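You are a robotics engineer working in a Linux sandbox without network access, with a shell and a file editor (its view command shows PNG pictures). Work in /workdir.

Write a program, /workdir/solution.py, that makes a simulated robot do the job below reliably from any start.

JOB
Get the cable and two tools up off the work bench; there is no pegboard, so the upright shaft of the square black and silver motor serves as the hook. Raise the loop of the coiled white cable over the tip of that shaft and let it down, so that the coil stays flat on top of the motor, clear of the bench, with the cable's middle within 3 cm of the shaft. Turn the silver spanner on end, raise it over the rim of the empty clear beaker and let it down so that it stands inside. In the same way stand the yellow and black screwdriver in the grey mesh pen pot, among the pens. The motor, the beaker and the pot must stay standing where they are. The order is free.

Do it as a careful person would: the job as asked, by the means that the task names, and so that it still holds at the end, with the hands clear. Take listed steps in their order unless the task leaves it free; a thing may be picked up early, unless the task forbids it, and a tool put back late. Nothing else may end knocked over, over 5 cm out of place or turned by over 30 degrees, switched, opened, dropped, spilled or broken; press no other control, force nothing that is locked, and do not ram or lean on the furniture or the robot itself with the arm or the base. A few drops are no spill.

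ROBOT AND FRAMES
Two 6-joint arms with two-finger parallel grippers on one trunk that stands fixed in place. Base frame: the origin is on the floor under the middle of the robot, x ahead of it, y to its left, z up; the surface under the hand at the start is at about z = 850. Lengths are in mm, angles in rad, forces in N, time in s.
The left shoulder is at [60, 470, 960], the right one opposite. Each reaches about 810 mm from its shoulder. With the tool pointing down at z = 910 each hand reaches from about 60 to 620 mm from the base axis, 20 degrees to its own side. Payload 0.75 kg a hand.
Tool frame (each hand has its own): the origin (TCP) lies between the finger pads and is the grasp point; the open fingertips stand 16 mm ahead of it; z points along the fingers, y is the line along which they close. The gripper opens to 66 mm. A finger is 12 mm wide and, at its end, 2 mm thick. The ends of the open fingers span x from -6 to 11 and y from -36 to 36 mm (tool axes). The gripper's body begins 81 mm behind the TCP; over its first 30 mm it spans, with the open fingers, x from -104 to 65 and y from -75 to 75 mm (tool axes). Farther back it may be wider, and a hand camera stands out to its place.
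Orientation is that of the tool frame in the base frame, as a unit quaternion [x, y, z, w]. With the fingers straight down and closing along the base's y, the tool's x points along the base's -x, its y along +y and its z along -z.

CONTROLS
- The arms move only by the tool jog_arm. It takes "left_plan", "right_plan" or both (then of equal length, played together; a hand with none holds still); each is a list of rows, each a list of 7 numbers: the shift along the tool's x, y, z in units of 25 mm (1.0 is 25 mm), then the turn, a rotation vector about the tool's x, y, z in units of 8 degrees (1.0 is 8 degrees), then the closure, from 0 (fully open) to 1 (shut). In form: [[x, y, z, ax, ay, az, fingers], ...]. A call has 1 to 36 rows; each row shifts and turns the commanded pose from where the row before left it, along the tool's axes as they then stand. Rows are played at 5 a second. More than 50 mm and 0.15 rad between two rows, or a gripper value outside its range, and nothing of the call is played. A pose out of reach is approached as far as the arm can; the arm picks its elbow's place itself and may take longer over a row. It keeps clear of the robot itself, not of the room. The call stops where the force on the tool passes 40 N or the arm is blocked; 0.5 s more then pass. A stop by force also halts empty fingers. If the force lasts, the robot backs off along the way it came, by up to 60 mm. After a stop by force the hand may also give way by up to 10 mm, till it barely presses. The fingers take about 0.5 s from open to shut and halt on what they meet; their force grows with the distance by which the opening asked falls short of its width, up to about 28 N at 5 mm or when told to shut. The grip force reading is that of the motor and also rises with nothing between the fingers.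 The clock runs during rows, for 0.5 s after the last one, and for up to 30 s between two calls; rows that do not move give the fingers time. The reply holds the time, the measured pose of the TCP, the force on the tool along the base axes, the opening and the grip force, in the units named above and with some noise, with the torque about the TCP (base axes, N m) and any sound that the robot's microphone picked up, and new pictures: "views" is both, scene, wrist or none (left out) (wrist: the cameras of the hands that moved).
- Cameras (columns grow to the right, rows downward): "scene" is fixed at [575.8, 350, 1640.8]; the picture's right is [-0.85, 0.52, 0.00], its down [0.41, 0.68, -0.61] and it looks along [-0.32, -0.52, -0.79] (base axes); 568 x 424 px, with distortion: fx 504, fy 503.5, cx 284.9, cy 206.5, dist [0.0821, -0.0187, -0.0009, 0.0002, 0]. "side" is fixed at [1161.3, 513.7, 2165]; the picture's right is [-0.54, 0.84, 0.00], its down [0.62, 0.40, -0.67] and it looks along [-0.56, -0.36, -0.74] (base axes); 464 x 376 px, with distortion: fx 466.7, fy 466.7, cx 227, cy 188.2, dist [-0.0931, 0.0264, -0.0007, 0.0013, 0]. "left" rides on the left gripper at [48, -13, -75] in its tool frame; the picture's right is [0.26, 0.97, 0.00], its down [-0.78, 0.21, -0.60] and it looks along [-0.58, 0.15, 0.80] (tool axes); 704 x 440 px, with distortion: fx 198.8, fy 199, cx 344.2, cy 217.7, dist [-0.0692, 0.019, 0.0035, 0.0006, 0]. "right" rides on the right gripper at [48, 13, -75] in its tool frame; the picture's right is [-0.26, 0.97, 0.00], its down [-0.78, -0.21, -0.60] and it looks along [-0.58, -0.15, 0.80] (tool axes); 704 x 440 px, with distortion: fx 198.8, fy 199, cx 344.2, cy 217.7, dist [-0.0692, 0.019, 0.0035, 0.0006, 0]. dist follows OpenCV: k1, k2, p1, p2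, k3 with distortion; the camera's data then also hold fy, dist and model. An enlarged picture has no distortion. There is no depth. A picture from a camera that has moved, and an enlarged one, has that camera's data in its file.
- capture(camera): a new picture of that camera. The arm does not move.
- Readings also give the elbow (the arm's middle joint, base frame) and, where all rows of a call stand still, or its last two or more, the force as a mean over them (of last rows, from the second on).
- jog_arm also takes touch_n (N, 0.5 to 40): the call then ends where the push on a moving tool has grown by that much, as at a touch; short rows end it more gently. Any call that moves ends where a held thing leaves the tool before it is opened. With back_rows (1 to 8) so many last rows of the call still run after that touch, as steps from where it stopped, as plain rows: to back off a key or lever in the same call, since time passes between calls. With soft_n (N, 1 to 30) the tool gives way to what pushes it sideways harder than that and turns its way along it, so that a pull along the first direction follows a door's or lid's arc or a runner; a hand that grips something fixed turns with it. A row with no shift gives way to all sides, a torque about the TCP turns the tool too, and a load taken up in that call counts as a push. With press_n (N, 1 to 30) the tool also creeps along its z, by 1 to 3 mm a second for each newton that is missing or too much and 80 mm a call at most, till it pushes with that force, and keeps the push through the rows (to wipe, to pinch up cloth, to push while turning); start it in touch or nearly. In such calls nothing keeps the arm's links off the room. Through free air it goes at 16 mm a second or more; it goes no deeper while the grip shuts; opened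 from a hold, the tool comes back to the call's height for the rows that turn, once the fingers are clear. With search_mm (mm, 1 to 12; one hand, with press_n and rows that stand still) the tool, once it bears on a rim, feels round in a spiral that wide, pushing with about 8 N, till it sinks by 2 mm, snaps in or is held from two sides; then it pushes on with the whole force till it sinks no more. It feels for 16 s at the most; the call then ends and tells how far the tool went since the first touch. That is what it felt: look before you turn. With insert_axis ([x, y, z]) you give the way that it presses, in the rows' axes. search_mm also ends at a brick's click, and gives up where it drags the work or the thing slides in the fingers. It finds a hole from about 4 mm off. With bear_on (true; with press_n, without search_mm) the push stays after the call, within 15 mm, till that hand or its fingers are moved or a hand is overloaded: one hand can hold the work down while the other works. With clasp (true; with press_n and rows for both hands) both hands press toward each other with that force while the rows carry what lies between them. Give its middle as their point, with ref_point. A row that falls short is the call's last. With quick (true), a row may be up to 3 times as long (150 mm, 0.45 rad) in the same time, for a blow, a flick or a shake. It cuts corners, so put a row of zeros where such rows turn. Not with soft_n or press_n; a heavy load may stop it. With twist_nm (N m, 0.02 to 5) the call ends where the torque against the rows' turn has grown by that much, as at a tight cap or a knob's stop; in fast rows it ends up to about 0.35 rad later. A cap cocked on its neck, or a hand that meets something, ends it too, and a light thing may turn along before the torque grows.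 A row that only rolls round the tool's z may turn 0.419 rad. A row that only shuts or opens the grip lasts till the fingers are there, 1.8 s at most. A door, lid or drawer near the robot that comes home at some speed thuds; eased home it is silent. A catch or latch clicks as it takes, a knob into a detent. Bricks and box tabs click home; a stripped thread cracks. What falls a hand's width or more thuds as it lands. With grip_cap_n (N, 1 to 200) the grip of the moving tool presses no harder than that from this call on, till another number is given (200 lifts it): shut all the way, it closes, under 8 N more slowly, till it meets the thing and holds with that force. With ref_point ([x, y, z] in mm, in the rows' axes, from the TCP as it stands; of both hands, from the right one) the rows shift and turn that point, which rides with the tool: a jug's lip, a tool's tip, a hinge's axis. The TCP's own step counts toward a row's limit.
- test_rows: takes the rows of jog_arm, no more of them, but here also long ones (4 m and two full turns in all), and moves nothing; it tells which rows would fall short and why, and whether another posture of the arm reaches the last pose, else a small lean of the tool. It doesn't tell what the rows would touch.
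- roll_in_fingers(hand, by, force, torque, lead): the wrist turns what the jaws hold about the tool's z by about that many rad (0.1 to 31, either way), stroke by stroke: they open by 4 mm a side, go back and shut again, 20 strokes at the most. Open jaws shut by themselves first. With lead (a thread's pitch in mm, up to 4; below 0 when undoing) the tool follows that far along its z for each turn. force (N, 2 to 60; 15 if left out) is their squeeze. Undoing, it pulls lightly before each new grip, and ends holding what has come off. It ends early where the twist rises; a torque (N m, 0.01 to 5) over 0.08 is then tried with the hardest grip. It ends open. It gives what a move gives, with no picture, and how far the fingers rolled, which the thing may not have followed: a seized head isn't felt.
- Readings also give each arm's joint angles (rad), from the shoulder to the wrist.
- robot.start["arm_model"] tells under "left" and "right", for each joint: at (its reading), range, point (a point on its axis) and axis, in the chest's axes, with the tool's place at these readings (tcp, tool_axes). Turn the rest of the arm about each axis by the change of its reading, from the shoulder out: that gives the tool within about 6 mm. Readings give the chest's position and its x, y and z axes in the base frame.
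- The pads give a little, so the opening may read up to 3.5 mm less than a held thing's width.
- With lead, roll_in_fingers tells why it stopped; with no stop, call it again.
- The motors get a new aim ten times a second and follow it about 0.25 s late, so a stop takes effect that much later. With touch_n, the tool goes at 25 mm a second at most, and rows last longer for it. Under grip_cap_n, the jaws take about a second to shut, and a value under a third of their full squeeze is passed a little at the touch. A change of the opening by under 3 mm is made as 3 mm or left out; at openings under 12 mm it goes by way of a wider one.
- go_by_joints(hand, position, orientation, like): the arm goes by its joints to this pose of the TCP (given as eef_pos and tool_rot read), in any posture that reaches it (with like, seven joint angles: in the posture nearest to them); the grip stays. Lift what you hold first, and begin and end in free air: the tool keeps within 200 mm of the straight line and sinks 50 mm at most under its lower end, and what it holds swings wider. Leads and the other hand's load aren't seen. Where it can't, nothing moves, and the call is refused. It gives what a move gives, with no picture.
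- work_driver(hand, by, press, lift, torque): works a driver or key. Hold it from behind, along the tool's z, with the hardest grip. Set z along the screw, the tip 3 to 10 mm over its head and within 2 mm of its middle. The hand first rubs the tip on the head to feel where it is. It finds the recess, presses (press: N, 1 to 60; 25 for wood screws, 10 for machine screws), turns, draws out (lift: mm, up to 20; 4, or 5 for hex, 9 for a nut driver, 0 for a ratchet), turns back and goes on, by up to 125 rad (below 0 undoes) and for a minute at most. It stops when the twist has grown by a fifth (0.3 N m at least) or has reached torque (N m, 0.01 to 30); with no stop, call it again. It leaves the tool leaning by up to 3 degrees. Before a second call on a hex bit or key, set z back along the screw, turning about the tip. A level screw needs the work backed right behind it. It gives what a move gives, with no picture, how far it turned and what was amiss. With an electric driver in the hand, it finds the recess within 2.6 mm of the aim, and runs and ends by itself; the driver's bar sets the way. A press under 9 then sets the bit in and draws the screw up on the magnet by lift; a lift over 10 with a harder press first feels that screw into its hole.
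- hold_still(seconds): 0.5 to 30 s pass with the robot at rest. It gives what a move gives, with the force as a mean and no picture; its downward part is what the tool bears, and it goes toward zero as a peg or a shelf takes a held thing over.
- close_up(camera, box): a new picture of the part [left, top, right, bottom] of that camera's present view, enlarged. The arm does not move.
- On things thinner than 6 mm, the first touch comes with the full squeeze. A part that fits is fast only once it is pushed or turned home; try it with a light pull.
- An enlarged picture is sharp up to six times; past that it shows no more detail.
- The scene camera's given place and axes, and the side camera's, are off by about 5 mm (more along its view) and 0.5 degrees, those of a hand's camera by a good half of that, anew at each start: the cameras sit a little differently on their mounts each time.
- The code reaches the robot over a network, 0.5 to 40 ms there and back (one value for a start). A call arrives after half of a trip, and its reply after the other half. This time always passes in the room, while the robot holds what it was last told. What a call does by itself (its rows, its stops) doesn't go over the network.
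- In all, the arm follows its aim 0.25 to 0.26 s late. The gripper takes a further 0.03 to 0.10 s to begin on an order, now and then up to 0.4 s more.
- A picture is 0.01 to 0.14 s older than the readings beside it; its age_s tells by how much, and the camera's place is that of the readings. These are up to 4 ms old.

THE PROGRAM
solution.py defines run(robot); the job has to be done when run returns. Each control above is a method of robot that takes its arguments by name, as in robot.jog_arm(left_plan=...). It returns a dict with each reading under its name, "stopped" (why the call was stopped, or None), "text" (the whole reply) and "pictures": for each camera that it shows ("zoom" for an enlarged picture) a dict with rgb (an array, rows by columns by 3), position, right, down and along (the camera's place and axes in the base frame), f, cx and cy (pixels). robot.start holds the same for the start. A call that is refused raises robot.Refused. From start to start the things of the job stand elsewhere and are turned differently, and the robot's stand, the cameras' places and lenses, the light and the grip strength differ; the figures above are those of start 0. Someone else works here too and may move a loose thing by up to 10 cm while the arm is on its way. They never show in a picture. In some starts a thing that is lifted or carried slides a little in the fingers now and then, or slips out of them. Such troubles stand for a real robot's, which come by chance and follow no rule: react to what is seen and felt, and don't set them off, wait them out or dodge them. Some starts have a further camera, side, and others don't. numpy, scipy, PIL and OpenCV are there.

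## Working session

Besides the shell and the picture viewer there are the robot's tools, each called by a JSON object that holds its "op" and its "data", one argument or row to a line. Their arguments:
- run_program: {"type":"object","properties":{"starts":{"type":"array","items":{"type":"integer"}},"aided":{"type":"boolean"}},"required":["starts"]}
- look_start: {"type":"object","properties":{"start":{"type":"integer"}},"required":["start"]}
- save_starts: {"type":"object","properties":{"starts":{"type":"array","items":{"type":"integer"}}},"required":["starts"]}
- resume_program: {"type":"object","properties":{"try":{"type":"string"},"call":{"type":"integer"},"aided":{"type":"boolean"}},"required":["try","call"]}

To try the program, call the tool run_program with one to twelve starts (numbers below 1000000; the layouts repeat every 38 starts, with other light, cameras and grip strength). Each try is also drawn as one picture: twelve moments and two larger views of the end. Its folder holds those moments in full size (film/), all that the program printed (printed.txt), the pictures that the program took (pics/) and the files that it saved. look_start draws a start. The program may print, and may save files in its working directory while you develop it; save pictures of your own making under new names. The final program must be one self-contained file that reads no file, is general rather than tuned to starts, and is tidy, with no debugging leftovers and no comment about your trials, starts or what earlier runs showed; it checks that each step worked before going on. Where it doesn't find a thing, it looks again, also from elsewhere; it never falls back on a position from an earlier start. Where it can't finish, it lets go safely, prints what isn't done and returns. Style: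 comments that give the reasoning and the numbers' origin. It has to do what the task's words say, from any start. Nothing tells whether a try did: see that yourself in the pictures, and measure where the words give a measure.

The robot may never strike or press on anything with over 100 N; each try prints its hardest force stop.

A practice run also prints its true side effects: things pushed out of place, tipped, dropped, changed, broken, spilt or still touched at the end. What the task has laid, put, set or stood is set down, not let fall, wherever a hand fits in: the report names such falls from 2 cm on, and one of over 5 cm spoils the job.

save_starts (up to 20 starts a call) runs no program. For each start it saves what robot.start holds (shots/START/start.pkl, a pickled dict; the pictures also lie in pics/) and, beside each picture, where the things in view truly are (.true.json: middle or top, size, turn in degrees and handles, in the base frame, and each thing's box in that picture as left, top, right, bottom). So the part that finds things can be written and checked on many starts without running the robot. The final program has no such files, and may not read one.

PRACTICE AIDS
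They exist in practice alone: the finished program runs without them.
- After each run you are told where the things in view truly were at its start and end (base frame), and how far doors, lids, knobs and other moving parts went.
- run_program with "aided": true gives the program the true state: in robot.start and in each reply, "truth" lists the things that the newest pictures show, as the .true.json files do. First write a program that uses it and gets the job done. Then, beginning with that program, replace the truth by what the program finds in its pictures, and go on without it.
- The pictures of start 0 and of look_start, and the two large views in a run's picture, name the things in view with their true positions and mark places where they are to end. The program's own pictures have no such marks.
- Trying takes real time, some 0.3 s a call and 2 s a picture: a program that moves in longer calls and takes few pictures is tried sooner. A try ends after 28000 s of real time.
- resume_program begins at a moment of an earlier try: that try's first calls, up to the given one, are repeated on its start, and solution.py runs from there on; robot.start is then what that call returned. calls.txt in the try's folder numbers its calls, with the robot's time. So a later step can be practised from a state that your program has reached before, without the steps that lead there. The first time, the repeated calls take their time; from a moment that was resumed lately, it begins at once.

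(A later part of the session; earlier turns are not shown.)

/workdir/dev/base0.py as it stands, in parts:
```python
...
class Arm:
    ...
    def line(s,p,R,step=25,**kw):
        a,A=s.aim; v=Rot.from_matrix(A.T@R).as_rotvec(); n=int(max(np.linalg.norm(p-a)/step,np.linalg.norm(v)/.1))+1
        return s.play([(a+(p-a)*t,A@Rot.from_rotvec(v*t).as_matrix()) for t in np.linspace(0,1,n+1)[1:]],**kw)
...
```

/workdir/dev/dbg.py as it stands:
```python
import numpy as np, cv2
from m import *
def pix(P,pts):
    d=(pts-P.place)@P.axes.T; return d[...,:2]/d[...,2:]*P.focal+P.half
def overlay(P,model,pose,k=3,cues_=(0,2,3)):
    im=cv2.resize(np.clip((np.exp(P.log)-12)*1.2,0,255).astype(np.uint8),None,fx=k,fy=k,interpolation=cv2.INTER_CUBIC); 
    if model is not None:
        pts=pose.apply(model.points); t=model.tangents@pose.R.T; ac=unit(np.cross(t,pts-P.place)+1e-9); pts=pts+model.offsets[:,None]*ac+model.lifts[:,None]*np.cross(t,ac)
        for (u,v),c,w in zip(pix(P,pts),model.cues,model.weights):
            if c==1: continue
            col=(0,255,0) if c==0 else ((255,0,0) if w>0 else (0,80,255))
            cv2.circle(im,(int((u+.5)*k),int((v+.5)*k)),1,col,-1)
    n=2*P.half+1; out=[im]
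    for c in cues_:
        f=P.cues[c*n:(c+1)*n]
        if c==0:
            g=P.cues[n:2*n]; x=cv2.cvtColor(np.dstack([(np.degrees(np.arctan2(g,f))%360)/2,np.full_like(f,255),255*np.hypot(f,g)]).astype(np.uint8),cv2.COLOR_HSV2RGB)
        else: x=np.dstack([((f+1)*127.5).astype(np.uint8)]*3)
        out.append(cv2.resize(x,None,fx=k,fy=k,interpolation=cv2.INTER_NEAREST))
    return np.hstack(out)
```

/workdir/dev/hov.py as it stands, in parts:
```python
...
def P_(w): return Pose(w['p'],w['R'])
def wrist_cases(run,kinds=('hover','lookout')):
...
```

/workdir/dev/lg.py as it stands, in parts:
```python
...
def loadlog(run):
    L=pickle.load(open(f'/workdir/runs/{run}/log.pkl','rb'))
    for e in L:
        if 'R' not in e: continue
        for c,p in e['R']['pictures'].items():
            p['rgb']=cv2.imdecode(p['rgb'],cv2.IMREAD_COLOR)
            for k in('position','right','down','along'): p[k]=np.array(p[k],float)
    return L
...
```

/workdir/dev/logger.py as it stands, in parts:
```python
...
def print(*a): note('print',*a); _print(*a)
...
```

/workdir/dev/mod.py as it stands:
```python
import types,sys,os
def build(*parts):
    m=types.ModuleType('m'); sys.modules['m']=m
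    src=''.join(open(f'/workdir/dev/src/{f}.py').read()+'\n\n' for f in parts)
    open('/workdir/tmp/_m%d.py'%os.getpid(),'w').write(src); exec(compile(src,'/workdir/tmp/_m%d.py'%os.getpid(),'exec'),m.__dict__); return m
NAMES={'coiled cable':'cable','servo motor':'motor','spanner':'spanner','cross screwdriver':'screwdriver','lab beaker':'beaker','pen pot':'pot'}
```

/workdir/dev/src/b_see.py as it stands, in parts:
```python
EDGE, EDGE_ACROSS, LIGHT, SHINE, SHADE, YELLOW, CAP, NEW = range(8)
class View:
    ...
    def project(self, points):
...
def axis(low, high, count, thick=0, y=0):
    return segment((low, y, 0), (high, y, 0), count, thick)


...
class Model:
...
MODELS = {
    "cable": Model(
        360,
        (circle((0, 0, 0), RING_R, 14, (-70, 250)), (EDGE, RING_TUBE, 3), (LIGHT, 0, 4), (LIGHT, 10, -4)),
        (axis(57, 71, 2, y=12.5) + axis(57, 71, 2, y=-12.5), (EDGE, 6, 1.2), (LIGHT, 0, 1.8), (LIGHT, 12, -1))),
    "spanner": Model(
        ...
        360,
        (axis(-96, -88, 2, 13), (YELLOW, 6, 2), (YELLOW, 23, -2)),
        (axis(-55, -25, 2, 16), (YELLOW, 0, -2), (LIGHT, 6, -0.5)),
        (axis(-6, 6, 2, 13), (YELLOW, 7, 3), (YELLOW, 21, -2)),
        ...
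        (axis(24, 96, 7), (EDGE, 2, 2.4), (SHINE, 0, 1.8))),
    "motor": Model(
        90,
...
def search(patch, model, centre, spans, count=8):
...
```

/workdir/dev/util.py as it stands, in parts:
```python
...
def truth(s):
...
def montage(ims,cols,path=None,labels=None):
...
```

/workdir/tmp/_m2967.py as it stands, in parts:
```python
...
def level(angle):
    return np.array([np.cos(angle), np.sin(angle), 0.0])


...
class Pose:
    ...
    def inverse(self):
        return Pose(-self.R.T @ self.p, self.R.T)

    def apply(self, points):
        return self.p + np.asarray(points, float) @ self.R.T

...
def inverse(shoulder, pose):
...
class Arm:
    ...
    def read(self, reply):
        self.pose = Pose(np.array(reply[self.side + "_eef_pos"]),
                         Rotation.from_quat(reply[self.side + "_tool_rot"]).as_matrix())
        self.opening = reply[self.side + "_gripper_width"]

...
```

View /workdir/tmp/a.png

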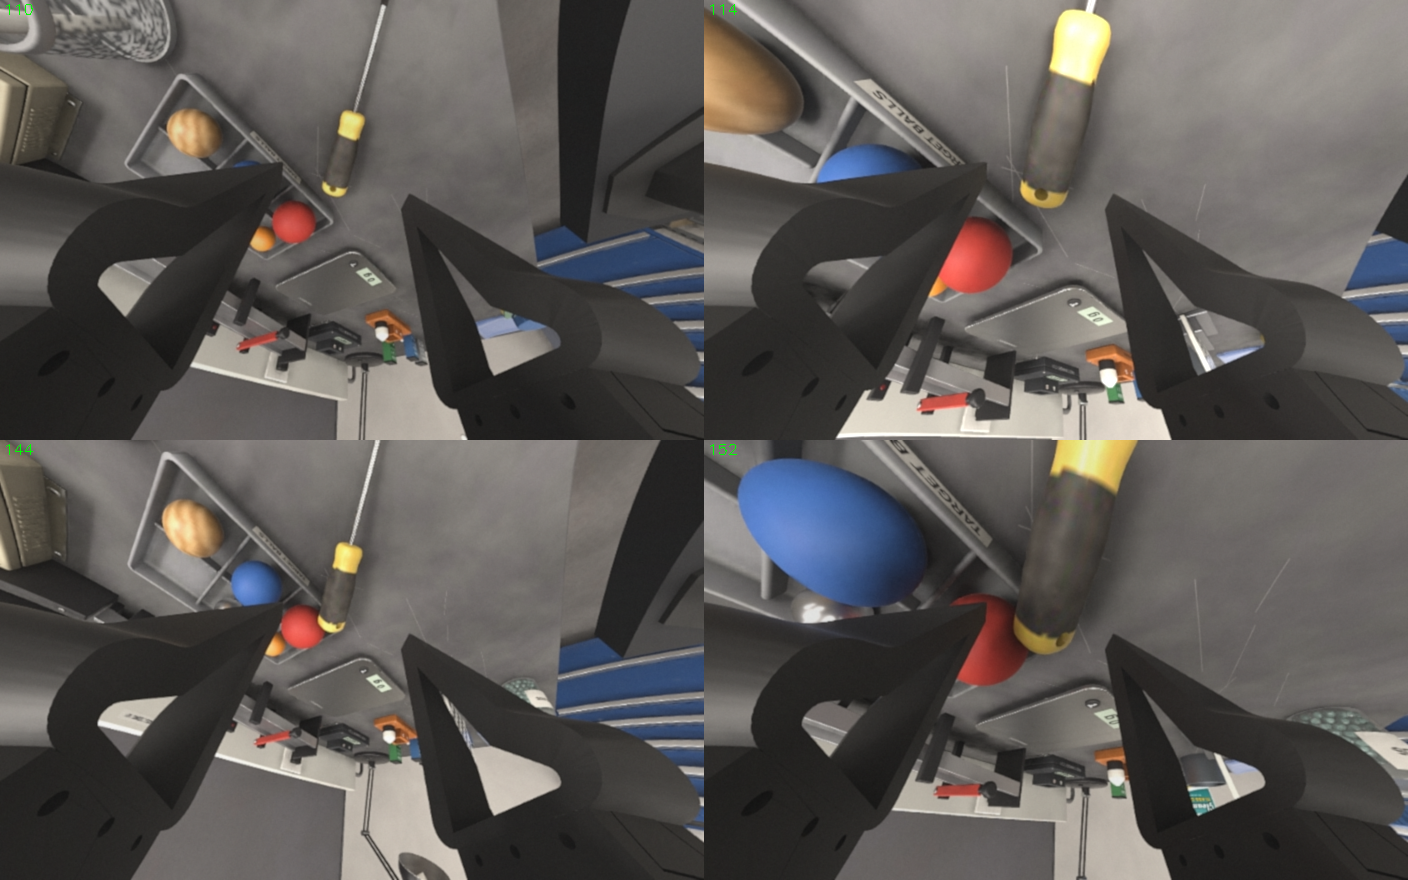

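```bash
cd /workdir/dev; cat > inhand.py <<'E'
from lg import *
from scipy.spatial.transform import Rotation as Ro
def inhand(run,names=('screwdriver','spanner','cable')):
    L=loadlog(run); cur=None
    for e in L:
        if e['name']=='note':
            w=e['words']
            if w[0]=='shut': cur=w[1]; print(run,cur,'shut w',w[2]) if cur in names else 0
            if w[0]=='print' and cur in names: print('   ',w[1][:70])
            continue
        if e['name']=='jog_arm' and cur in names:
            s='left' if 'left_plan' in e['kw'] else 'right'; R=e['R']
            if e['kw'][s+'_plan'][-1][6]<1 or R[s+'_gripper_width']<1: cur=None; continue
            T=[t for t in R.get('truth',[]) if NAMES.get(t['name'])==cur and 'centre' in t]
            if not T: continue
            t=T[0]; M=Ro.from_quat(R[s+'_tool_rot']).as_matrix(); p=np.array(R[s+'_eef_pos'])
            c=M.T@(np.array(t['centre'])-p); h=M.T@(np.array(t['handles'][0])-p) if 'handles' in t else c
            d=c-h
            print('   ',e['n'],'w',R[s+'_gripper_width'],'c',c,'pivot %.0f'%np.degrees(np.arctan2(d[2],abs(d[0]))) if cur=='screwdriver' else '', 'z',p[2],'toolz_el %.0f'%np.degrees(np.arcsin(M[2,2])))
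if __name__=='__main__':
    for r in sys.argv[2:]: inhand(r,sys.argv[1].split(','))
E
python inhand.py screwdriver 008_start1 008_start6 008_start12 008_start4 | cut -c1-110
```

```text
008_start1 screwdriver shut w 25.1
    98 w 25.0 c [-90.3   2.7   3.6] pivot -1 z 984.0 toolz_el -80
    99 w 24.4 c [-79.2   5.1  -0.9] pivot 3 z 1192.0 toolz_el -9
    100 w 24.4 c [-78.8   4.6  -1. ] pivot 3 z 1185.8 toolz_el -8
    103 w 24.3 c [-79.1   3.6   0.6] pivot 3 z 1163.3 toolz_el -15
    104 w 24.3 c [-80.1   3.4   0.4] pivot 3 z 1180.2 toolz_el -16
    107 w 24.3 c [-80.4   4.7   0.4] pivot 2 z 1178.9 toolz_el -17
    108 w 24.3 c [-79.8   5.9   0.6] pivot 2 z 1133.3 toolz_el -18
    109 w 24.3 c [-80.8   6.7   0.5] pivot 3 z 1096.1 toolz_el -17
    110 w 24.3 c [-80.4   6.3   1.2] pivot 3 z 1098.2 toolz_el -17
    111 w 24.3 c [-80.5   6.9   0.4] pivot 2 z 1054.0 toolz_el -17
    112 w 24.3 c [-81.1   7.7  -0.3] pivot 2 z 1032.7 toolz_el -16
    113 w 24.2 c [-81.1   7.6  -0.6] pivot 2 z 1032.6 toolz_el -16
008_start6 screwdriver shut w 27.0
    103 w 25.1 c [-85.4   3.9   6.5] pivot 2 z 977.3 toolz_el -78
    104 w 25.1 c [-84.6   3.3   6.8] pivot 1 z 1058.3 toolz_el -59
    105 w 25.1 c [-85.8   1.    4.1] pivot -0 z 1185.7 toolz_el -12
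    106 w 25.1 c [-86.3   2.    4.4] pivot -0 z 1195.2 toolz_el -7
    107 w 25.1 c [-86.3   1.8   4. ] pivot -1 z 1184.1 toolz_el -8
    110 w 25.1 c [-86.5   1.7   4.5] pivot 0 z 1176.0 toolz_el -10
    111 w 25.1 c [-86.1   1.4   4.6] pivot -0 z 1184.7 toolz_el -10
    112 w 25.1 c [-87.4   1.5   3.7] pivot -1 z 1154.1 toolz_el -8
    113 w 25.1 c [-87.1   1.8   3.9] pivot -0 z 1146.5 toolz_el -10
    114 w 25.1 c [-87.1   1.5   4.3] pivot 0 z 1103.6 toolz_el -9
    115 w 25.1 c [-87.3   1.2   3.5] pivot -0 z 1072.7 toolz_el -9
    116 w 25.1 c [-87.6   0.4   4.1] pivot -0 z 1050.1 toolz_el -9
    117 w 25.1 c [-88.1   0.1   3.5] pivot -1 z 1043.6 toolz_el -9
    118 w 25.1 c [-88.1   0.    3.3] pivot -1 z 1043.5 toolz_el -9
008_start12 screwdriver shut w 33.0
    124 w 33.0 c [82.2  0.4 20.3] pivot 9 z 986.1 toolz_el -77
    125 w 33.0 c [78.  -6.7 25.8] pivot 14 z 1153.3 toolz_el -34
    126 w 32.5 c [84.  -8.6 25.4] pivot 15 z 1195.7 toolz_el -17
    127 w 32.5 c [84.3 -9.2 26. ] pivot 15 z 1188.2 toolz_el -18
    130 w 32.5 c [85.  -8.5 25.1] pivot 15 z 1183.0 toolz_el -24
    133 w 32.5 c [84.5 -8.1 25.5] pivot 15 z 1178.0 toolz_el -25
    134 w 32.5 c [84.5 -8.6 25.7] pivot 16 z 1166.9 toolz_el -26
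    135 w 32.5 c [84.3 -8.1 25.6] pivot 16 z 1178.9 toolz_el -25
    136 w 32.5 c [85.3 -7.7 25.1] pivot 15 z 1133.5 toolz_el -25
    137 w 32.5 c [86.1 -7.3 25.7] pivot 15 z 1097.6 toolz_el -24
    138 w 32.5 c [85.7 -7.  25.7] pivot 16 z 1096.2 toolz_el -25
    139 w 32.5 c [86.  -6.9 24.7] pivot 14 z 1054.1 toolz_el -24
    140 w 32.5 c [86.7 -7.1 24.2] pivot 14 z 1044.7 toolz_el -24
    141 w 32.5 c [86.7 -6.9 23.8] pivot 14 z 1044.6 toolz_el -24
    142 w 32.5 c [84.7 -8.7 24.9] pivot 15 z 1145.9 toolz_el -26
    143 w 32.5 c [84.6 -8.7 25. ] pivot 15 z 1179.9 toolz_el -25
    146 w 32.5 c [84.5 -9.3 25.1] pivot 15 z 1196.4 toolz_el -25
    147 w 32.5 c [84.6 -8.6 24.8] pivot 15 z 1198.4 toolz_el -25
    148 w 32.5 c [84.4 -8.8 25.2] pivot 15 z 1188.3 toolz_el -26
    149 w 32.5 c [85.3 -7.8 25.1] pivot 15 z 1142.0 toolz_el -26
    150 w 32.5 c [85.  -8.2 25.8] pivot 15 z 1095.1 toolz_el -25
    151 w 32.5 c [86.  -7.  24.9] pivot 15 z 1045.6 toolz_el -25
    152 w 32.5 c [86.7 -6.9 23.9] pivot 14 z 1045.0 toolz_el -24
008_start4 screwdriver shut w 30.7
    119 w 32.0 c [64.1 -2.  38.7] pivot 30 z 973.0 toolz_el -87
008_start4 screwdriver shut w 25.2
    158 w 24.7 c [ 92.3   5.1 -13.1] pivot -0 z 970.2 toolz_el -81
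    159 w 24.4 c [ 86.6  -5.4 -17.5] pivot -2 z 1205.7 toolz_el 4
    160 w 24.4 c [ 87.1  -5.3 -18. ] pivot -3 z 1183.7 toolz_el 2
    163 w 20.0 c [ 91.8 -12.5 -17.4] pivot -1 z 1155.2 toolz_el -5
    164 w 20.0 c [ 91.5 -11.9 -17.7] pivot -2 z 1180.5 toolz_el -3
    Setback: it slipped out of the fingers.
    167 w 20.0 c [ 90.2   4.1 -17. ] pivot -2 z 1159.7 toolz_el -87
    168 w 20.0 c [ 90.    4.  -17.3] pivot -3 z 1133.6 toolz_el -89
    169 w 20.0 c [ 90.4   3.8 -17.2] pivot -2 z 1128.4 toolz_el -90
    180 w 20.0 c [ 90.1   2.5 -15.3] pivot -3 z 1022.4 toolz_el -63
    184 w 20.0 c [ 90.2   4.3 -17.4] pivot -3 z 1127.3 toolz_el -89
    185 w 20.0 c [ 89.8   4.2 -16.8] pivot -2 z 1128.9 toolz_el -90
    186 w 20.0 c [ 91.9   5.  -17. ] pivot -3 z 1023.1 toolz_el -62
    187 w 20.0 c [ 91.6   4.6 -16.6] pivot -2 z 1024.5 toolz_el -61
    191 w 20.0 c [ 89.8   4.4 -16.4] pivot -2 z 1130.8 toolz_el -89
    192 w 20.0 c [ 90.    4.2 -16.4] pivot -2 z 1131.1 toolz_el -90
```

```bash
cd /workdir/dev; for r in 008_start1 008_start6 008_start12; do echo $r; python lg.py $r 0 400 q | grep -E "lookout|hover|down|shut" | cut -c1-230; done; python hov.py 008_start1 008_start6 008_start12 008_start4
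```

```text
008_start1
     # lookout cable True <254 -179 856 az-88 el0> [[0.92 <273 -174 856 az-87 el0>] [0.82 <269 -174 856 az-83 el0>] [0.76 <279 -173 856 az-95 el0>]]  TRUE [ 264 -195  857] -90
     # hover cable 0.80 0.89 <273 -174 856 az-87 el0> <272 -174 856 az-89 el0>  TRUE [ 264 -195  857] -90
     # down cable 0.99 <251 -152 867 az-139 el-11> <252 -151 868 az-139 el-12>  TRUE [ 264 -195  857] -90
     # shut cable 11.70 <254 -153 868 az-139 el-12>  TRUE [ 273 -201  857] -85
     # lookout spanner True <316 -397 854 az-46 el0> [[0.72 <323 -416 854 az-42 el0>] [0.59 <315 -408 854 az-42 el0>] [0.55 <318 -422 854 az-34 el0>]]  TRUE [ 312 -408  854] 135
     # hover spanner 0.51 0.78 <323 -416 854 az-42 el0> <312 -403 854 az-41 el0>  TRUE [ 312 -408  854] 135
     # down spanner 0.67 <280 -375 867 az-41 el9> <280 -376 867 az-42 el10>  TRUE [ 312 -408  854] 135
     # shut spanner 14.80 <279 -377 867 az-41 el10>  TRUE [ 309 -411  854] 137
     # lookout screwdriver True <279 152 865 az-73 el0> [[0.83 <262 152 865 az-71 el0>] [0.77 <259 160 865 az-71 el0>] [0.75 <264 147 865 az-71 el0>]]  TRUE [282 143 865] -74
     # hover screwdriver 0.73 1.00 <262 152 865 az-71 el0> <271 162 865 az-69 el0>  TRUE [282 143 865] -74
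     # down screwdriver 0.61 <246 227 871 az110 el0> <247 226 872 az110 el0>  TRUE [282 143 865] -74
     # shut screwdriver 25.10 <248 226 869 az110 el0>  TRUE [280 141 866] -72
008_start6
     # lookout cable True <252 -23 856 az-88 el0> [[0.95 <263 -27 856 az-90 el0>] [0.83 <259 -28 856 az-86 el0>] [0.73 <269 -27 856 az-98 el0>]]  TRUE [252 -47 857] -90
     # hover cable 0.87 0.83 <263 -27 856 az-90 el0> <256 -24 856 az-89 el0>  TRUE [252 -47 857] -90
     # down cable -2.30 <226 -18 866 az-99 el0> <226 -18 864 az-99 el0>  TRUE [252 -47 857] -90
     # shut cable 10.80 <227 -18 863 az-98 el0>  TRUE [252 -48 857] -92
     # lookout spanner True <277 -223 854 az-96 el0> [[0.79 <288 -231 854 az-95 el0>] [0.53 <295 -232 854 az-101 el0>] [0.50 <278 -231 854 az-87 el0>]]  TRUE [ 276 -224  854] 84
     # hover spanner 0.44 0.76 <288 -231 854 az-95 el0> <283 -222 854 az-93 el0>  TRUE [ 276 -224  854] 84
     # down spanner -0.23 <285 -179 867 az-93 el9> <287 -179 866 az-93 el9>  TRUE [ 276 -224  854] 84
     # shut spanner 14.60 <287 -179 866 az-94 el10>  TRUE [ 277 -224  854] 84
     # lookout screwdriver True <306 230 865 az106 el0> [[0.82 <311 214 865 az108 el0>] [0.75 <314 205 865 az108 el0>] [0.66 <309 220 865 az108 el0>]]  TRUE [305 217 865] 110
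     # hover screwdriver 0.75 1.00 <311 214 865 az108 el0> <315 205 865 az108 el0>  TRUE [305 217 865] 110
     # down screwdriver -1.29 <338 140 871 az-71 el0> <339 140 870 az-71 el0>  TRUE [305 217 865] 110
     # shut screwdriver 27.00 <338 139 869 az-71 el0>  TRUE [306 218 867] 110
008_start12
     # lookout cable True <246 -52 856 az-85 el0> [[0.99 <246 -72 856 az-91 el0>] [0.87 <251 -72 856 az-98 el0>] [0.79 <241 -72 856 az-87 el0>]]  TRUE [247 -74 857] -90
     # hover cable 0.83 0.83 <246 -72 856 az-91 el0> <249 -69 856 az-92 el0>  TRUE [247 -74 857] -90
     # down cable 1.90 <231 -45 866 az-142 el0> <232 -44 868 az-142 el0>  TRUE [247 -74 857] -90
     # shut cable 9.20 <233 -45 867 az-142 el0>  TRUE [240 -79 857] -103
     # lookout spanner True <332 -320 854 az94 el0> [[0.71 <327 -320 854 az88 el0>] [0.45 <327 -304 854 az-92 el0>] [0.45 <316 -313 854 az80 el0>]]  TRUE [ 333 -312  854] -88
     # hover spanner 0.44 0.65 <327 -320 854 az88 el0> <332 -320 854 az90 el0>  TRUE [ 333 -312  854] -88
     # down spanner 1.00 <332 -361 866 az90 el0> <334 -362 867 az90 el0>  TRUE [ 333 -312  854] -88
     # shut spanner 15.10 <333 -362 867 az90 el0>  TRUE [ 333 -312  854] -87
     # lookout spanner True <327 -353 854 az96 el0> [[0.70 <318 -351 854 az91 el0>] [0.58 <311 -351 854 az83 el0>] [0.50 <328 -350 854 az99 el0>]]  TRUE [ 328 -346  854] -86
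     # hover spanner 0.47 0.68 <318 -351 854 az91 el0> <321 -351 854 az90 el0>  TRUE [ 328 -346  854] -86
     # down spanner 1.00 <321 -310 866 az-90 el0> <320 -308 867 az-89 el0>  TRUE [ 328 -346  854] -86
     # shut spanner 11.90 <320 -308 867 az-89 el0>  TRUE [ 324 -346  854] -85
     # lookout screwdriver True <276 243 865 az-30 el0> [[0.78 <301 219 865 az-32 el0>] [0.75 <305 217 865 az-33 el0>] [0.51 <230 266 865 az146 el0>]]  TRUE [312 211 865] -30
     # hover screwdriver 0.52 0.54 <301 219 865 az-32 el0> <301 218 865 az-32 el0>  TRUE [312 211 865] -30
     # down screwdriver 0.10 <240 255 872 az-34 el9> <239 254 872 az-33 el9>  TRUE [312 211 865] -30
     # shut screwdriver 33.00 <240 254 872 az-33 el9>  TRUE [313 211 866] -29
```

View /workdir/tmp/a.png

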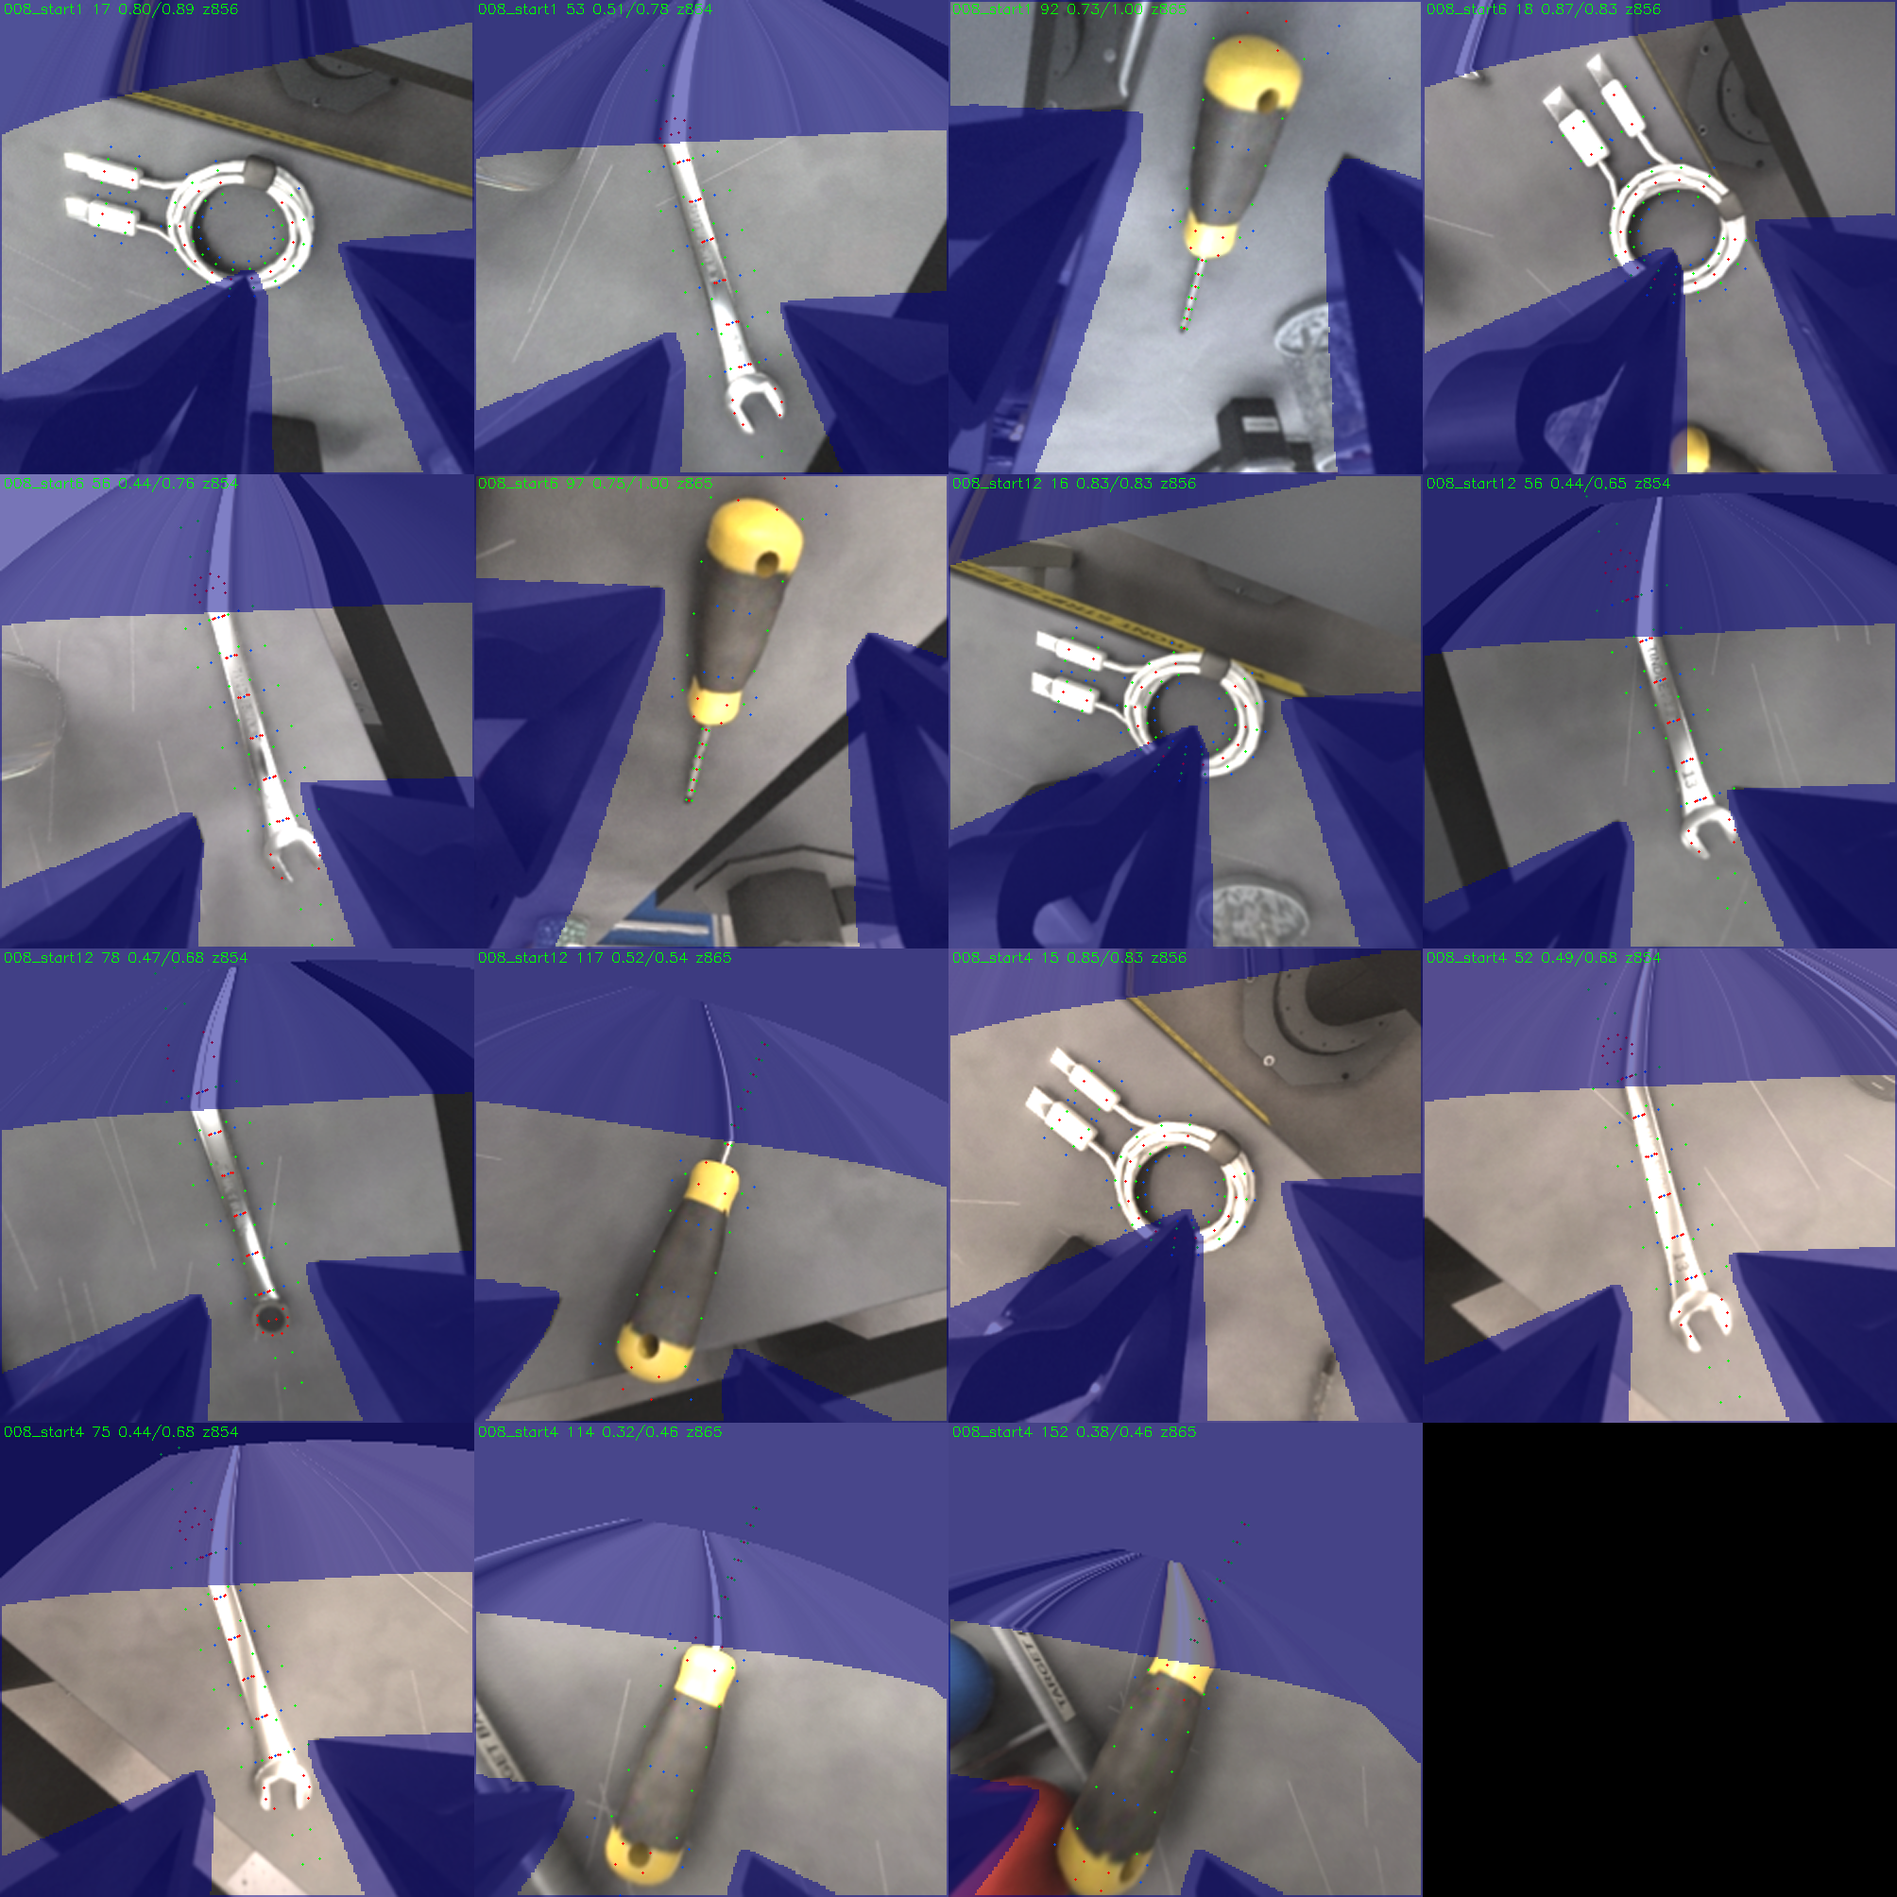

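```bash
cd /workdir/dev; cat > /tmp/t2.py <<'E'
import sys; sys.path.insert(0,'/workdir/dev')
from hov import *
ims=[]
for run in ['008_start1','008_start6','008_start12','008_start4']:
    for c in wrist_cases(run,('lookout',)):
        if c['name']!='screwdriver': continue
        f=P_(c['w'][4][0][1]); V=View(c['pic'])
        k=5; xs=np.arange(-130,130,1/k); ys=np.arange(-25,25,1/k)
        X,Y=np.meshgrid(xs,ys); P=f.apply(np.stack([X,Y,0*X],-1))
        im=cv2.remap(V.rgb,V.project(P).astype(np.float32),None,cv2.INTER_CUBIC).copy()
        for x in range(-120,121,10): cv2.line(im,(int((x+130)*k),0),(int((x+130)*k),30 if x%50 else 60),(0,255,0),1)
        for y in range(-20,21,5): cv2.line(im,(0,int((y+25)*k)),(25,int((y+25)*k)),(0,255,0),1)
        print(run,f.inverse().apply(V.place))
        ims.append(im)
montage(ims,1,'../tmp/a.png')
E
python /tmp/t2.py
```

```text
008_start1 [-44.8 -36.1 232.3]
008_start6 [ 11.5  29.5 242.3]
008_start12 [ 14.9 -21.6 235.1]
008_start4 [ 39.8  18.2 236.3]
008_start4 [ 82.2  11.3 227.9]
```

View /workdir/tmp/a.png

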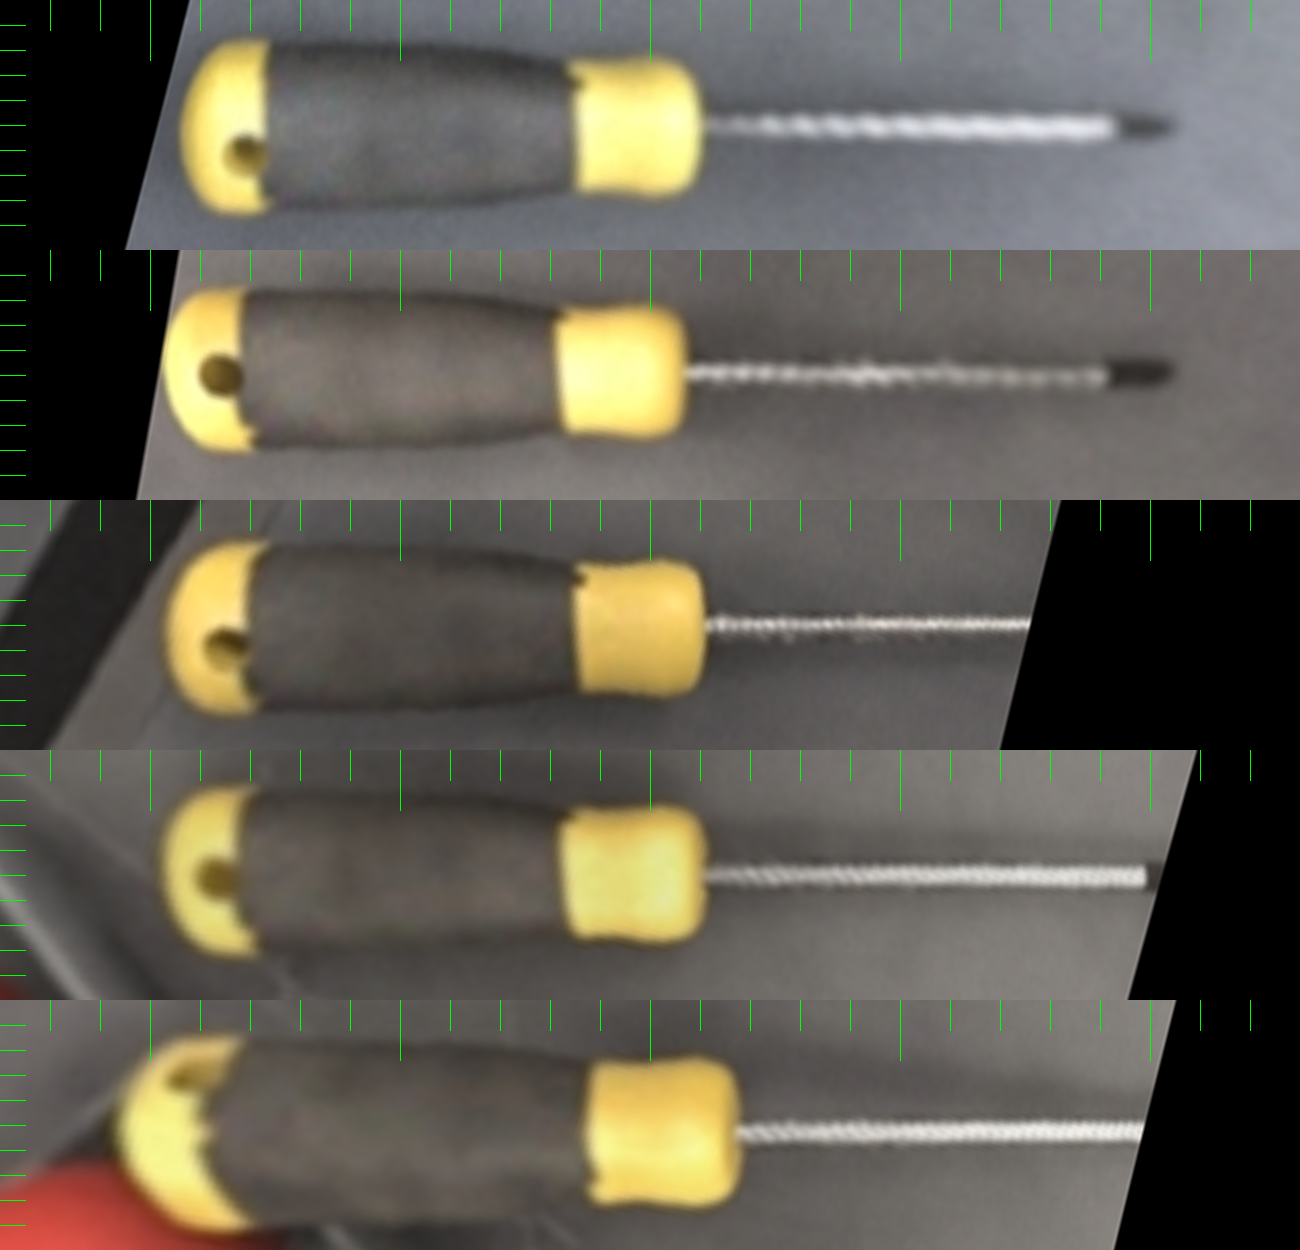

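```bash
cd /workdir/dev; cat evglob.py; cat /tmp/t.py; cat plantest.py
```

```text
import os; os.environ['OPENBLAS_NUM_THREADS']='1'
import time,sys,multiprocessing as mp
from util import *
from mod import *
build('a_geom','b_see'); from m import *
cv2.setNumThreads(1)
def tpose(T,n):
    k=[k for k,v in NAMES.items() if v==n][0]
    if k not in T: return None
    t=T[k]; y=np.radians(t['yaw']); off={'cable':-21.5,'beaker':2}.get(n,0)
    if n=='pot': y=bearing(np.array(list(T['pens'])[0])-np.array(t['centre'])) if 'pens' in T else 0
    return lying(t['centre'][0]+off*np.cos(y),t['centre'][1]+off*np.sin(y),BENCH+REST.get(n,0),y+(np.pi if n=='spanner' else 0))
import copy
def features(P,M,pose):
    f=[]
    for k,mk in enumerate(M.marks):
        m=copy.copy(M); w=np.where(M.part==k,M.weights,0); m.weights=w/w[M.cues!=EDGE_ACROSS].sum(); f.append(P.score(m,pose.R,pose.p[None])[0])
    return np.array(f)
def one(a):
    s,cam,names=a; S=load(s); T=truth(s); t0=time.time()
    vis={NAMES.get(t['name']) for t in json.load(open(f'/workdir/shots/{s}/pics/000_{cam}.true.json'))['things']}
    P=Patch(View(S['pictures'][cam]),np.array([410,-60,890.]),640); out={}
    for n in names:
        tp=tpose(T,n)
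        C=search(P,n,np.array([420,-70,BENCH+REST.get(n,0)]),(216,504),12)
        good=[c for c in C if tp is not None and np.linalg.norm(c[1].p-tp.p)<40]; bad=[c for c in C if not any(c is g for g in good)]
        feats=[(any(c is g for g in good[:1]),features(P,MODELS[n],c[1]),c[1].p) for c in good[:1]+bad]
        out[n]=(n in vis,good[0][0] if good else 0,bad[0][0] if bad else 0,(good[0][1].p-tp.p)[:2] if good else None,np.degrees(turn_between(tp.R,good[0][1].R)[2]) if good else 0,bad[0][1].p[:2] if bad else None,feats)
    return s,cam,out,time.time()-t0
if __name__=='__main__':
    names=sys.argv[1].split(','); cams=sys.argv[2].split(','); starts=eval(sys.argv[3])
    with mp.Pool(2) as p: R=p.map(one,[(s,c,names) for s in starts for c in cams])
    pickle.dump(R,open('/workdir/tmp/ev.pkl','wb'))
    print('time',np.mean([r[3] for r in R]))
    for n in names:
        for cam in cams:
            r=[(s,o[n]) for s,c,o,_ in R if c==cam and o[n][0]]
            g=np.array([o[1] for _,o in r]); b=np.array([o[2] for _,o in r]); e=np.array([o[3] for _,o in r if o[3] is not None])
            per=np.degrees(MODELS[n].period) or 1; ye=np.array([(o[4]+per/2)%per-per/2 for _,o in r])
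            print(n,cam,len(r),'true',np.percentile(g,[0,10,50,100]).round(2),'false',np.percentile(b,[50,90,100]).round(2),'err',np.linalg.norm(e,axis=1).mean().round(1),np.linalg.norm(e,axis=1).max().round(1),'yaw',np.median(ye).round(1),np.sort(np.abs(ye))[-3:].round())
            print('   weak:',[(s,round(o[1],2),round(o[2],2),o[5].round().astype(int).tolist()) for s,o in r if o[1]<o[2]+0.08])
import sys; sys.path.insert(0,'/workdir/dev')
from hov import *
import time
# smoke test of the picture code against a stand-in robot that returns logged pictures
L=loadlog('006_start2'); S=dict(L[0]['R']); by={e['n']:e for e in L if 'n' in e}
class Rb:
    start=S; Refused=RuntimeError; q=[]
    def capture(s,camera): return by[s.q.pop(0)]['R']
    def close_up(s,camera,box): print(camera,box); return dict(pictures=dict(zoom=list(by[s.q.pop(0)]['R']['pictures'].values())[0]))
import m; m.note=lambda *w: w[0]!='locate' and print(*[fm(dict(p=x.p,R=x.R) if isinstance(x,Pose) else x) for x in w])
rb=Rb(); J=Job(rb); t=time.time(); print(J.survey(S['pictures']),time.time()-t)
for a in J.arms: a.read(by[105]['R'])
rb.q=[107,108]; t=time.time(); print(J.survey(),time.time()-t)
rb.q=[107,108]; t=time.time(); J.take_backdrops('spanner'); print(time.time()-t)
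arm=J.arms[1]; arm.read(by[125]['R']); w=[e['words'] for e in L if e['name']=='note' and e['words'][:2]==['sight','spanner']][0]
rb.q=[126,127]; t=time.time(); held=J.sight(arm,'spanner',arm.pose.inverse()@P_(w[5]),False); print(time.time()-t)
arm.read(by[149]['R']); J.placed['spanner']=held; rb.q=[151]; t=time.time(); print(J.in_place('spanner'),time.time()-t)
import os; os.environ['OPENBLAS_NUM_THREADS']='1'
import time,sys,types,multiprocessing as mp
from util import *
from mod import *
build('a_geom','b_see','c_arm','d_plan','e_job'); from m import *
def things_of(T):
    th={}
    def P(n,z,off=0,dy=0):
        t=T[n]; y=np.radians(t['yaw']); return lying(t['centre'][0]+off*np.cos(y),t['centre'][1]+off*np.sin(y),z,y+dy)
    th['cable']=P('coiled cable',856,-21.5); th['motor']=P('servo motor',850); th['spanner']=P('spanner',854,0,np.pi); th['screwdriver']=P('cross screwdriver',865)
    if 'lab beaker' in T: th['beaker']=P('lab beaker',850,2)
    th['pot']=P('pen pot',850); pen=np.array(list(T['pens'])[0]); th['pot'].R=rot_z(bearing(pen-th['pot'].p))
    return th
View.share=lambda self,points:(cv2.remap(self.clear,self.project(points).astype(np.float32)[None],None,cv2.INTER_NEAREST)>0).mean()
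def one(a):
    s,ncam=a
    S=load(s); J=Job(types.SimpleNamespace(start=S)); J.things=th=things_of(truth(s)); J.cameras=J.cameras[:ncam]
    eyes=[c.whole.place for c in J.cameras]; out=[]
    for a in J.arms:
        try: J.room(a).way(a.parked,OPEN)
        except Setback as e: out.append('PARK '+a.side)
        a.pose=a.aim=a.parked
    vis=[]
    for c in J.cameras:
        V=View(S['pictures'][c.name],[x for a in J.arms for x in a.solids()])
        vis+=['%s/%s %.1f'%(n,c.name,V.share(p.apply(MODELS[n].outline))) for n,p in th.items() if V.share(p.apply(MODELS[n].outline))<.9]
    for n in TARGET:
        if TARGET[n] not in th: continue
        t0=time.time(); st='grasp'
        try:
            arm,grip=best_grasp([J.room(a,n) for a in J.arms],eyes,n,th[n],th[TARGET[n]],[]); t1=time.time()-t0
            tool=th[n]@grip; held=grip.inverse(); room=J.room(arm,n); st='lookout'
            lk=lookout(arm,tool.R,th[n].p); st='way0'; J.room(arm).way(lk,GRIP_OPENING[n]); arm.pose=lk
            st='way1'; J.room(arm).way(raised(arm,tool.shifted(50*UP),70),GRIP_OPENING[n])
            arm.pose=top=raised(arm,tool,130); st='placing'
            pl=best_placing(room,eyes,n,held,th[TARGET[n]],arm.pose); st='way2'
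            load_=load_balls(n,held); w=room.way(pl.above,20,load_); g=min(room.gap(p,20,load_) for p in w)
            tg=th[TARGET[n]]; sh=[]
            for pose in (pl.above,pl.down):
                arm.pose=pose; q=[]
                for c in J.cameras:
                    V=View(S['pictures'][c.name],[x for a in J.arms for x in a.solids()])
                    q.append((V.share((pose@held).apply(MODELS[n].outline)),V.share(tg.apply(MODELS[TARGET[n]].outline))))
                sh.append('%d,%d'%tuple(9.9*np.array(max(q,key=min))))
            out.append('%s %s c%4.1f ln%3d/%3d gap%2d/%2d/%2d lk%3d up%3d v%s %.0fs'%(n[:2],arm.side[0],pl.cost,np.degrees(np.arcsin(tool.R[2,0])),np.degrees(np.arcsin(tool.R[2,1])),room.gap(tool,GRIP_OPENING[n]),g,room.gap(pl.down,LET_GO[n]),lk.p[2]-850,top.p[2]-tool.p[2],'/'.join(sh),t1))
            th[n]=pl.down@held; J.placed[n]=held; arm.pose=raised(arm,pl.away,90); st='park'; J.room(arm).way(arm.parked,LET_GO[n])
        except Setback as e: out.append('%s FAIL %s %s'%(n,st,e))
        for a in J.arms: a.pose=a.parked
    return '%2d '%s+' | '.join(out)+' '+' '.join(vis)
if __name__=='__main__':
    with mp.Pool(2) as p:
        for r in p.imap(one,[(s,int(sys.argv[1])) for s in eval(sys.argv[2])]): print(r,flush=True)
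```

```bash
cd /workdir/dev; python - <<'E'
import re
s=open('evglob.py').read()
s=s.replace("C=search(P,n,np.array","C=search(P,MODELS[n],np.array")
s=s.replace("""            print('   weak:'""","""            al=np.array([o[3]@level(np.radians(truth(s)[[k for k,v in NAMES.items() if v==n][0]]['yaw']))[:2] for s,o in r if o[3] is not None]); print('   along bias',al.mean().round(1),al.std().round(1))
            print('   weak:'""")
open('evglob.py','w').write(s)
E
ls ../shots | tr '\n' ' '; time python evglob.py screwdriver scene,side 'range(38)'
python - <<'E'
s=open('/workdir/dev/src/b_see.py').read()
old=s[s.index('        (axis(-96, -88, 2, 13), (YELLOW, 6, 2), (YELLOW, 23, -2)),\n        (axis(-55'):s.index('    "motor": Model(')]
new='''        (axis(-93, -87, 2, 14), (YELLOW, 6, 2), (YELLOW, 24, -2)),
        (axis(-74, -28, 3, 15), (YELLOW, 0, -2.5), (LIGHT, 6, -0.5)),
        (axis(-16, 0, 2, 13), (YELLOW, 7, 3), (YELLOW, 21, -2)),
        (axis(-112, 16, 2), (YELLOW, 0, -1.5)),
        (axis(-85, -35, 4), (EDGE, 16.5, 0.8)),
        (axis(18, 88, 7), (EDGE, 2, 2.4), (SHINE, 0, 1.8))),
'''
s=s.replace(old,new); open('/workdir/dev/src/b_see.py','w').write(s)
E
python evglob.py screwdriver scene,side 'range(38)'
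```

```text
0 1 10 1000 11 12 13 14 15 16 17 18 19 2 20 2001 21 22 23 24 25 26 27 28 29 3 30 3002 31 32 33 34 35 36 37 38 39 4 4003 5 500009 5004 6 6005 7 70006 8 80007 9 900008 time 1.7652354083563153
screwdriver scene 38 true [0.65 0.76 0.88 0.96] false [0.54 0.65 0.77] err 11.2 34.0 yaw -0.0 [3. 4. 5.]
   along bias -6.1 9.3
   weak: []
screwdriver side 38 true [0.46 0.66 0.83 0.95] false [0.54 0.61 0.71] err 9.7 22.1 yaw 0.2 [4. 5. 7.]
   along bias -7.2 6.2
   weak: [(17, 0.75, 0.68, [487, 382]), (21, 0.68, 0.64, [409, 47]), (30, 0.46, 0.4, [608, 308])]
time 1.6876645119566667
screwdriver scene 38 true [0.62 0.79 0.94 1.  ] false [0.55 0.62 0.66] err 10.6 27.8 yaw 0.1 [3. 3. 4.]
   along bias -3.9 9.0
   weak: []
screwdriver side 38 true [0.56 0.66 0.85 0.98] false [0.54 0.58 0.67] err 7.7 16.4 yaw 0.2 [4. 4. 4.]
   along bias -4.3 5.4
   weak: []
real	1m10.427s
user	2m11.387s
sys	0m2.239s
```

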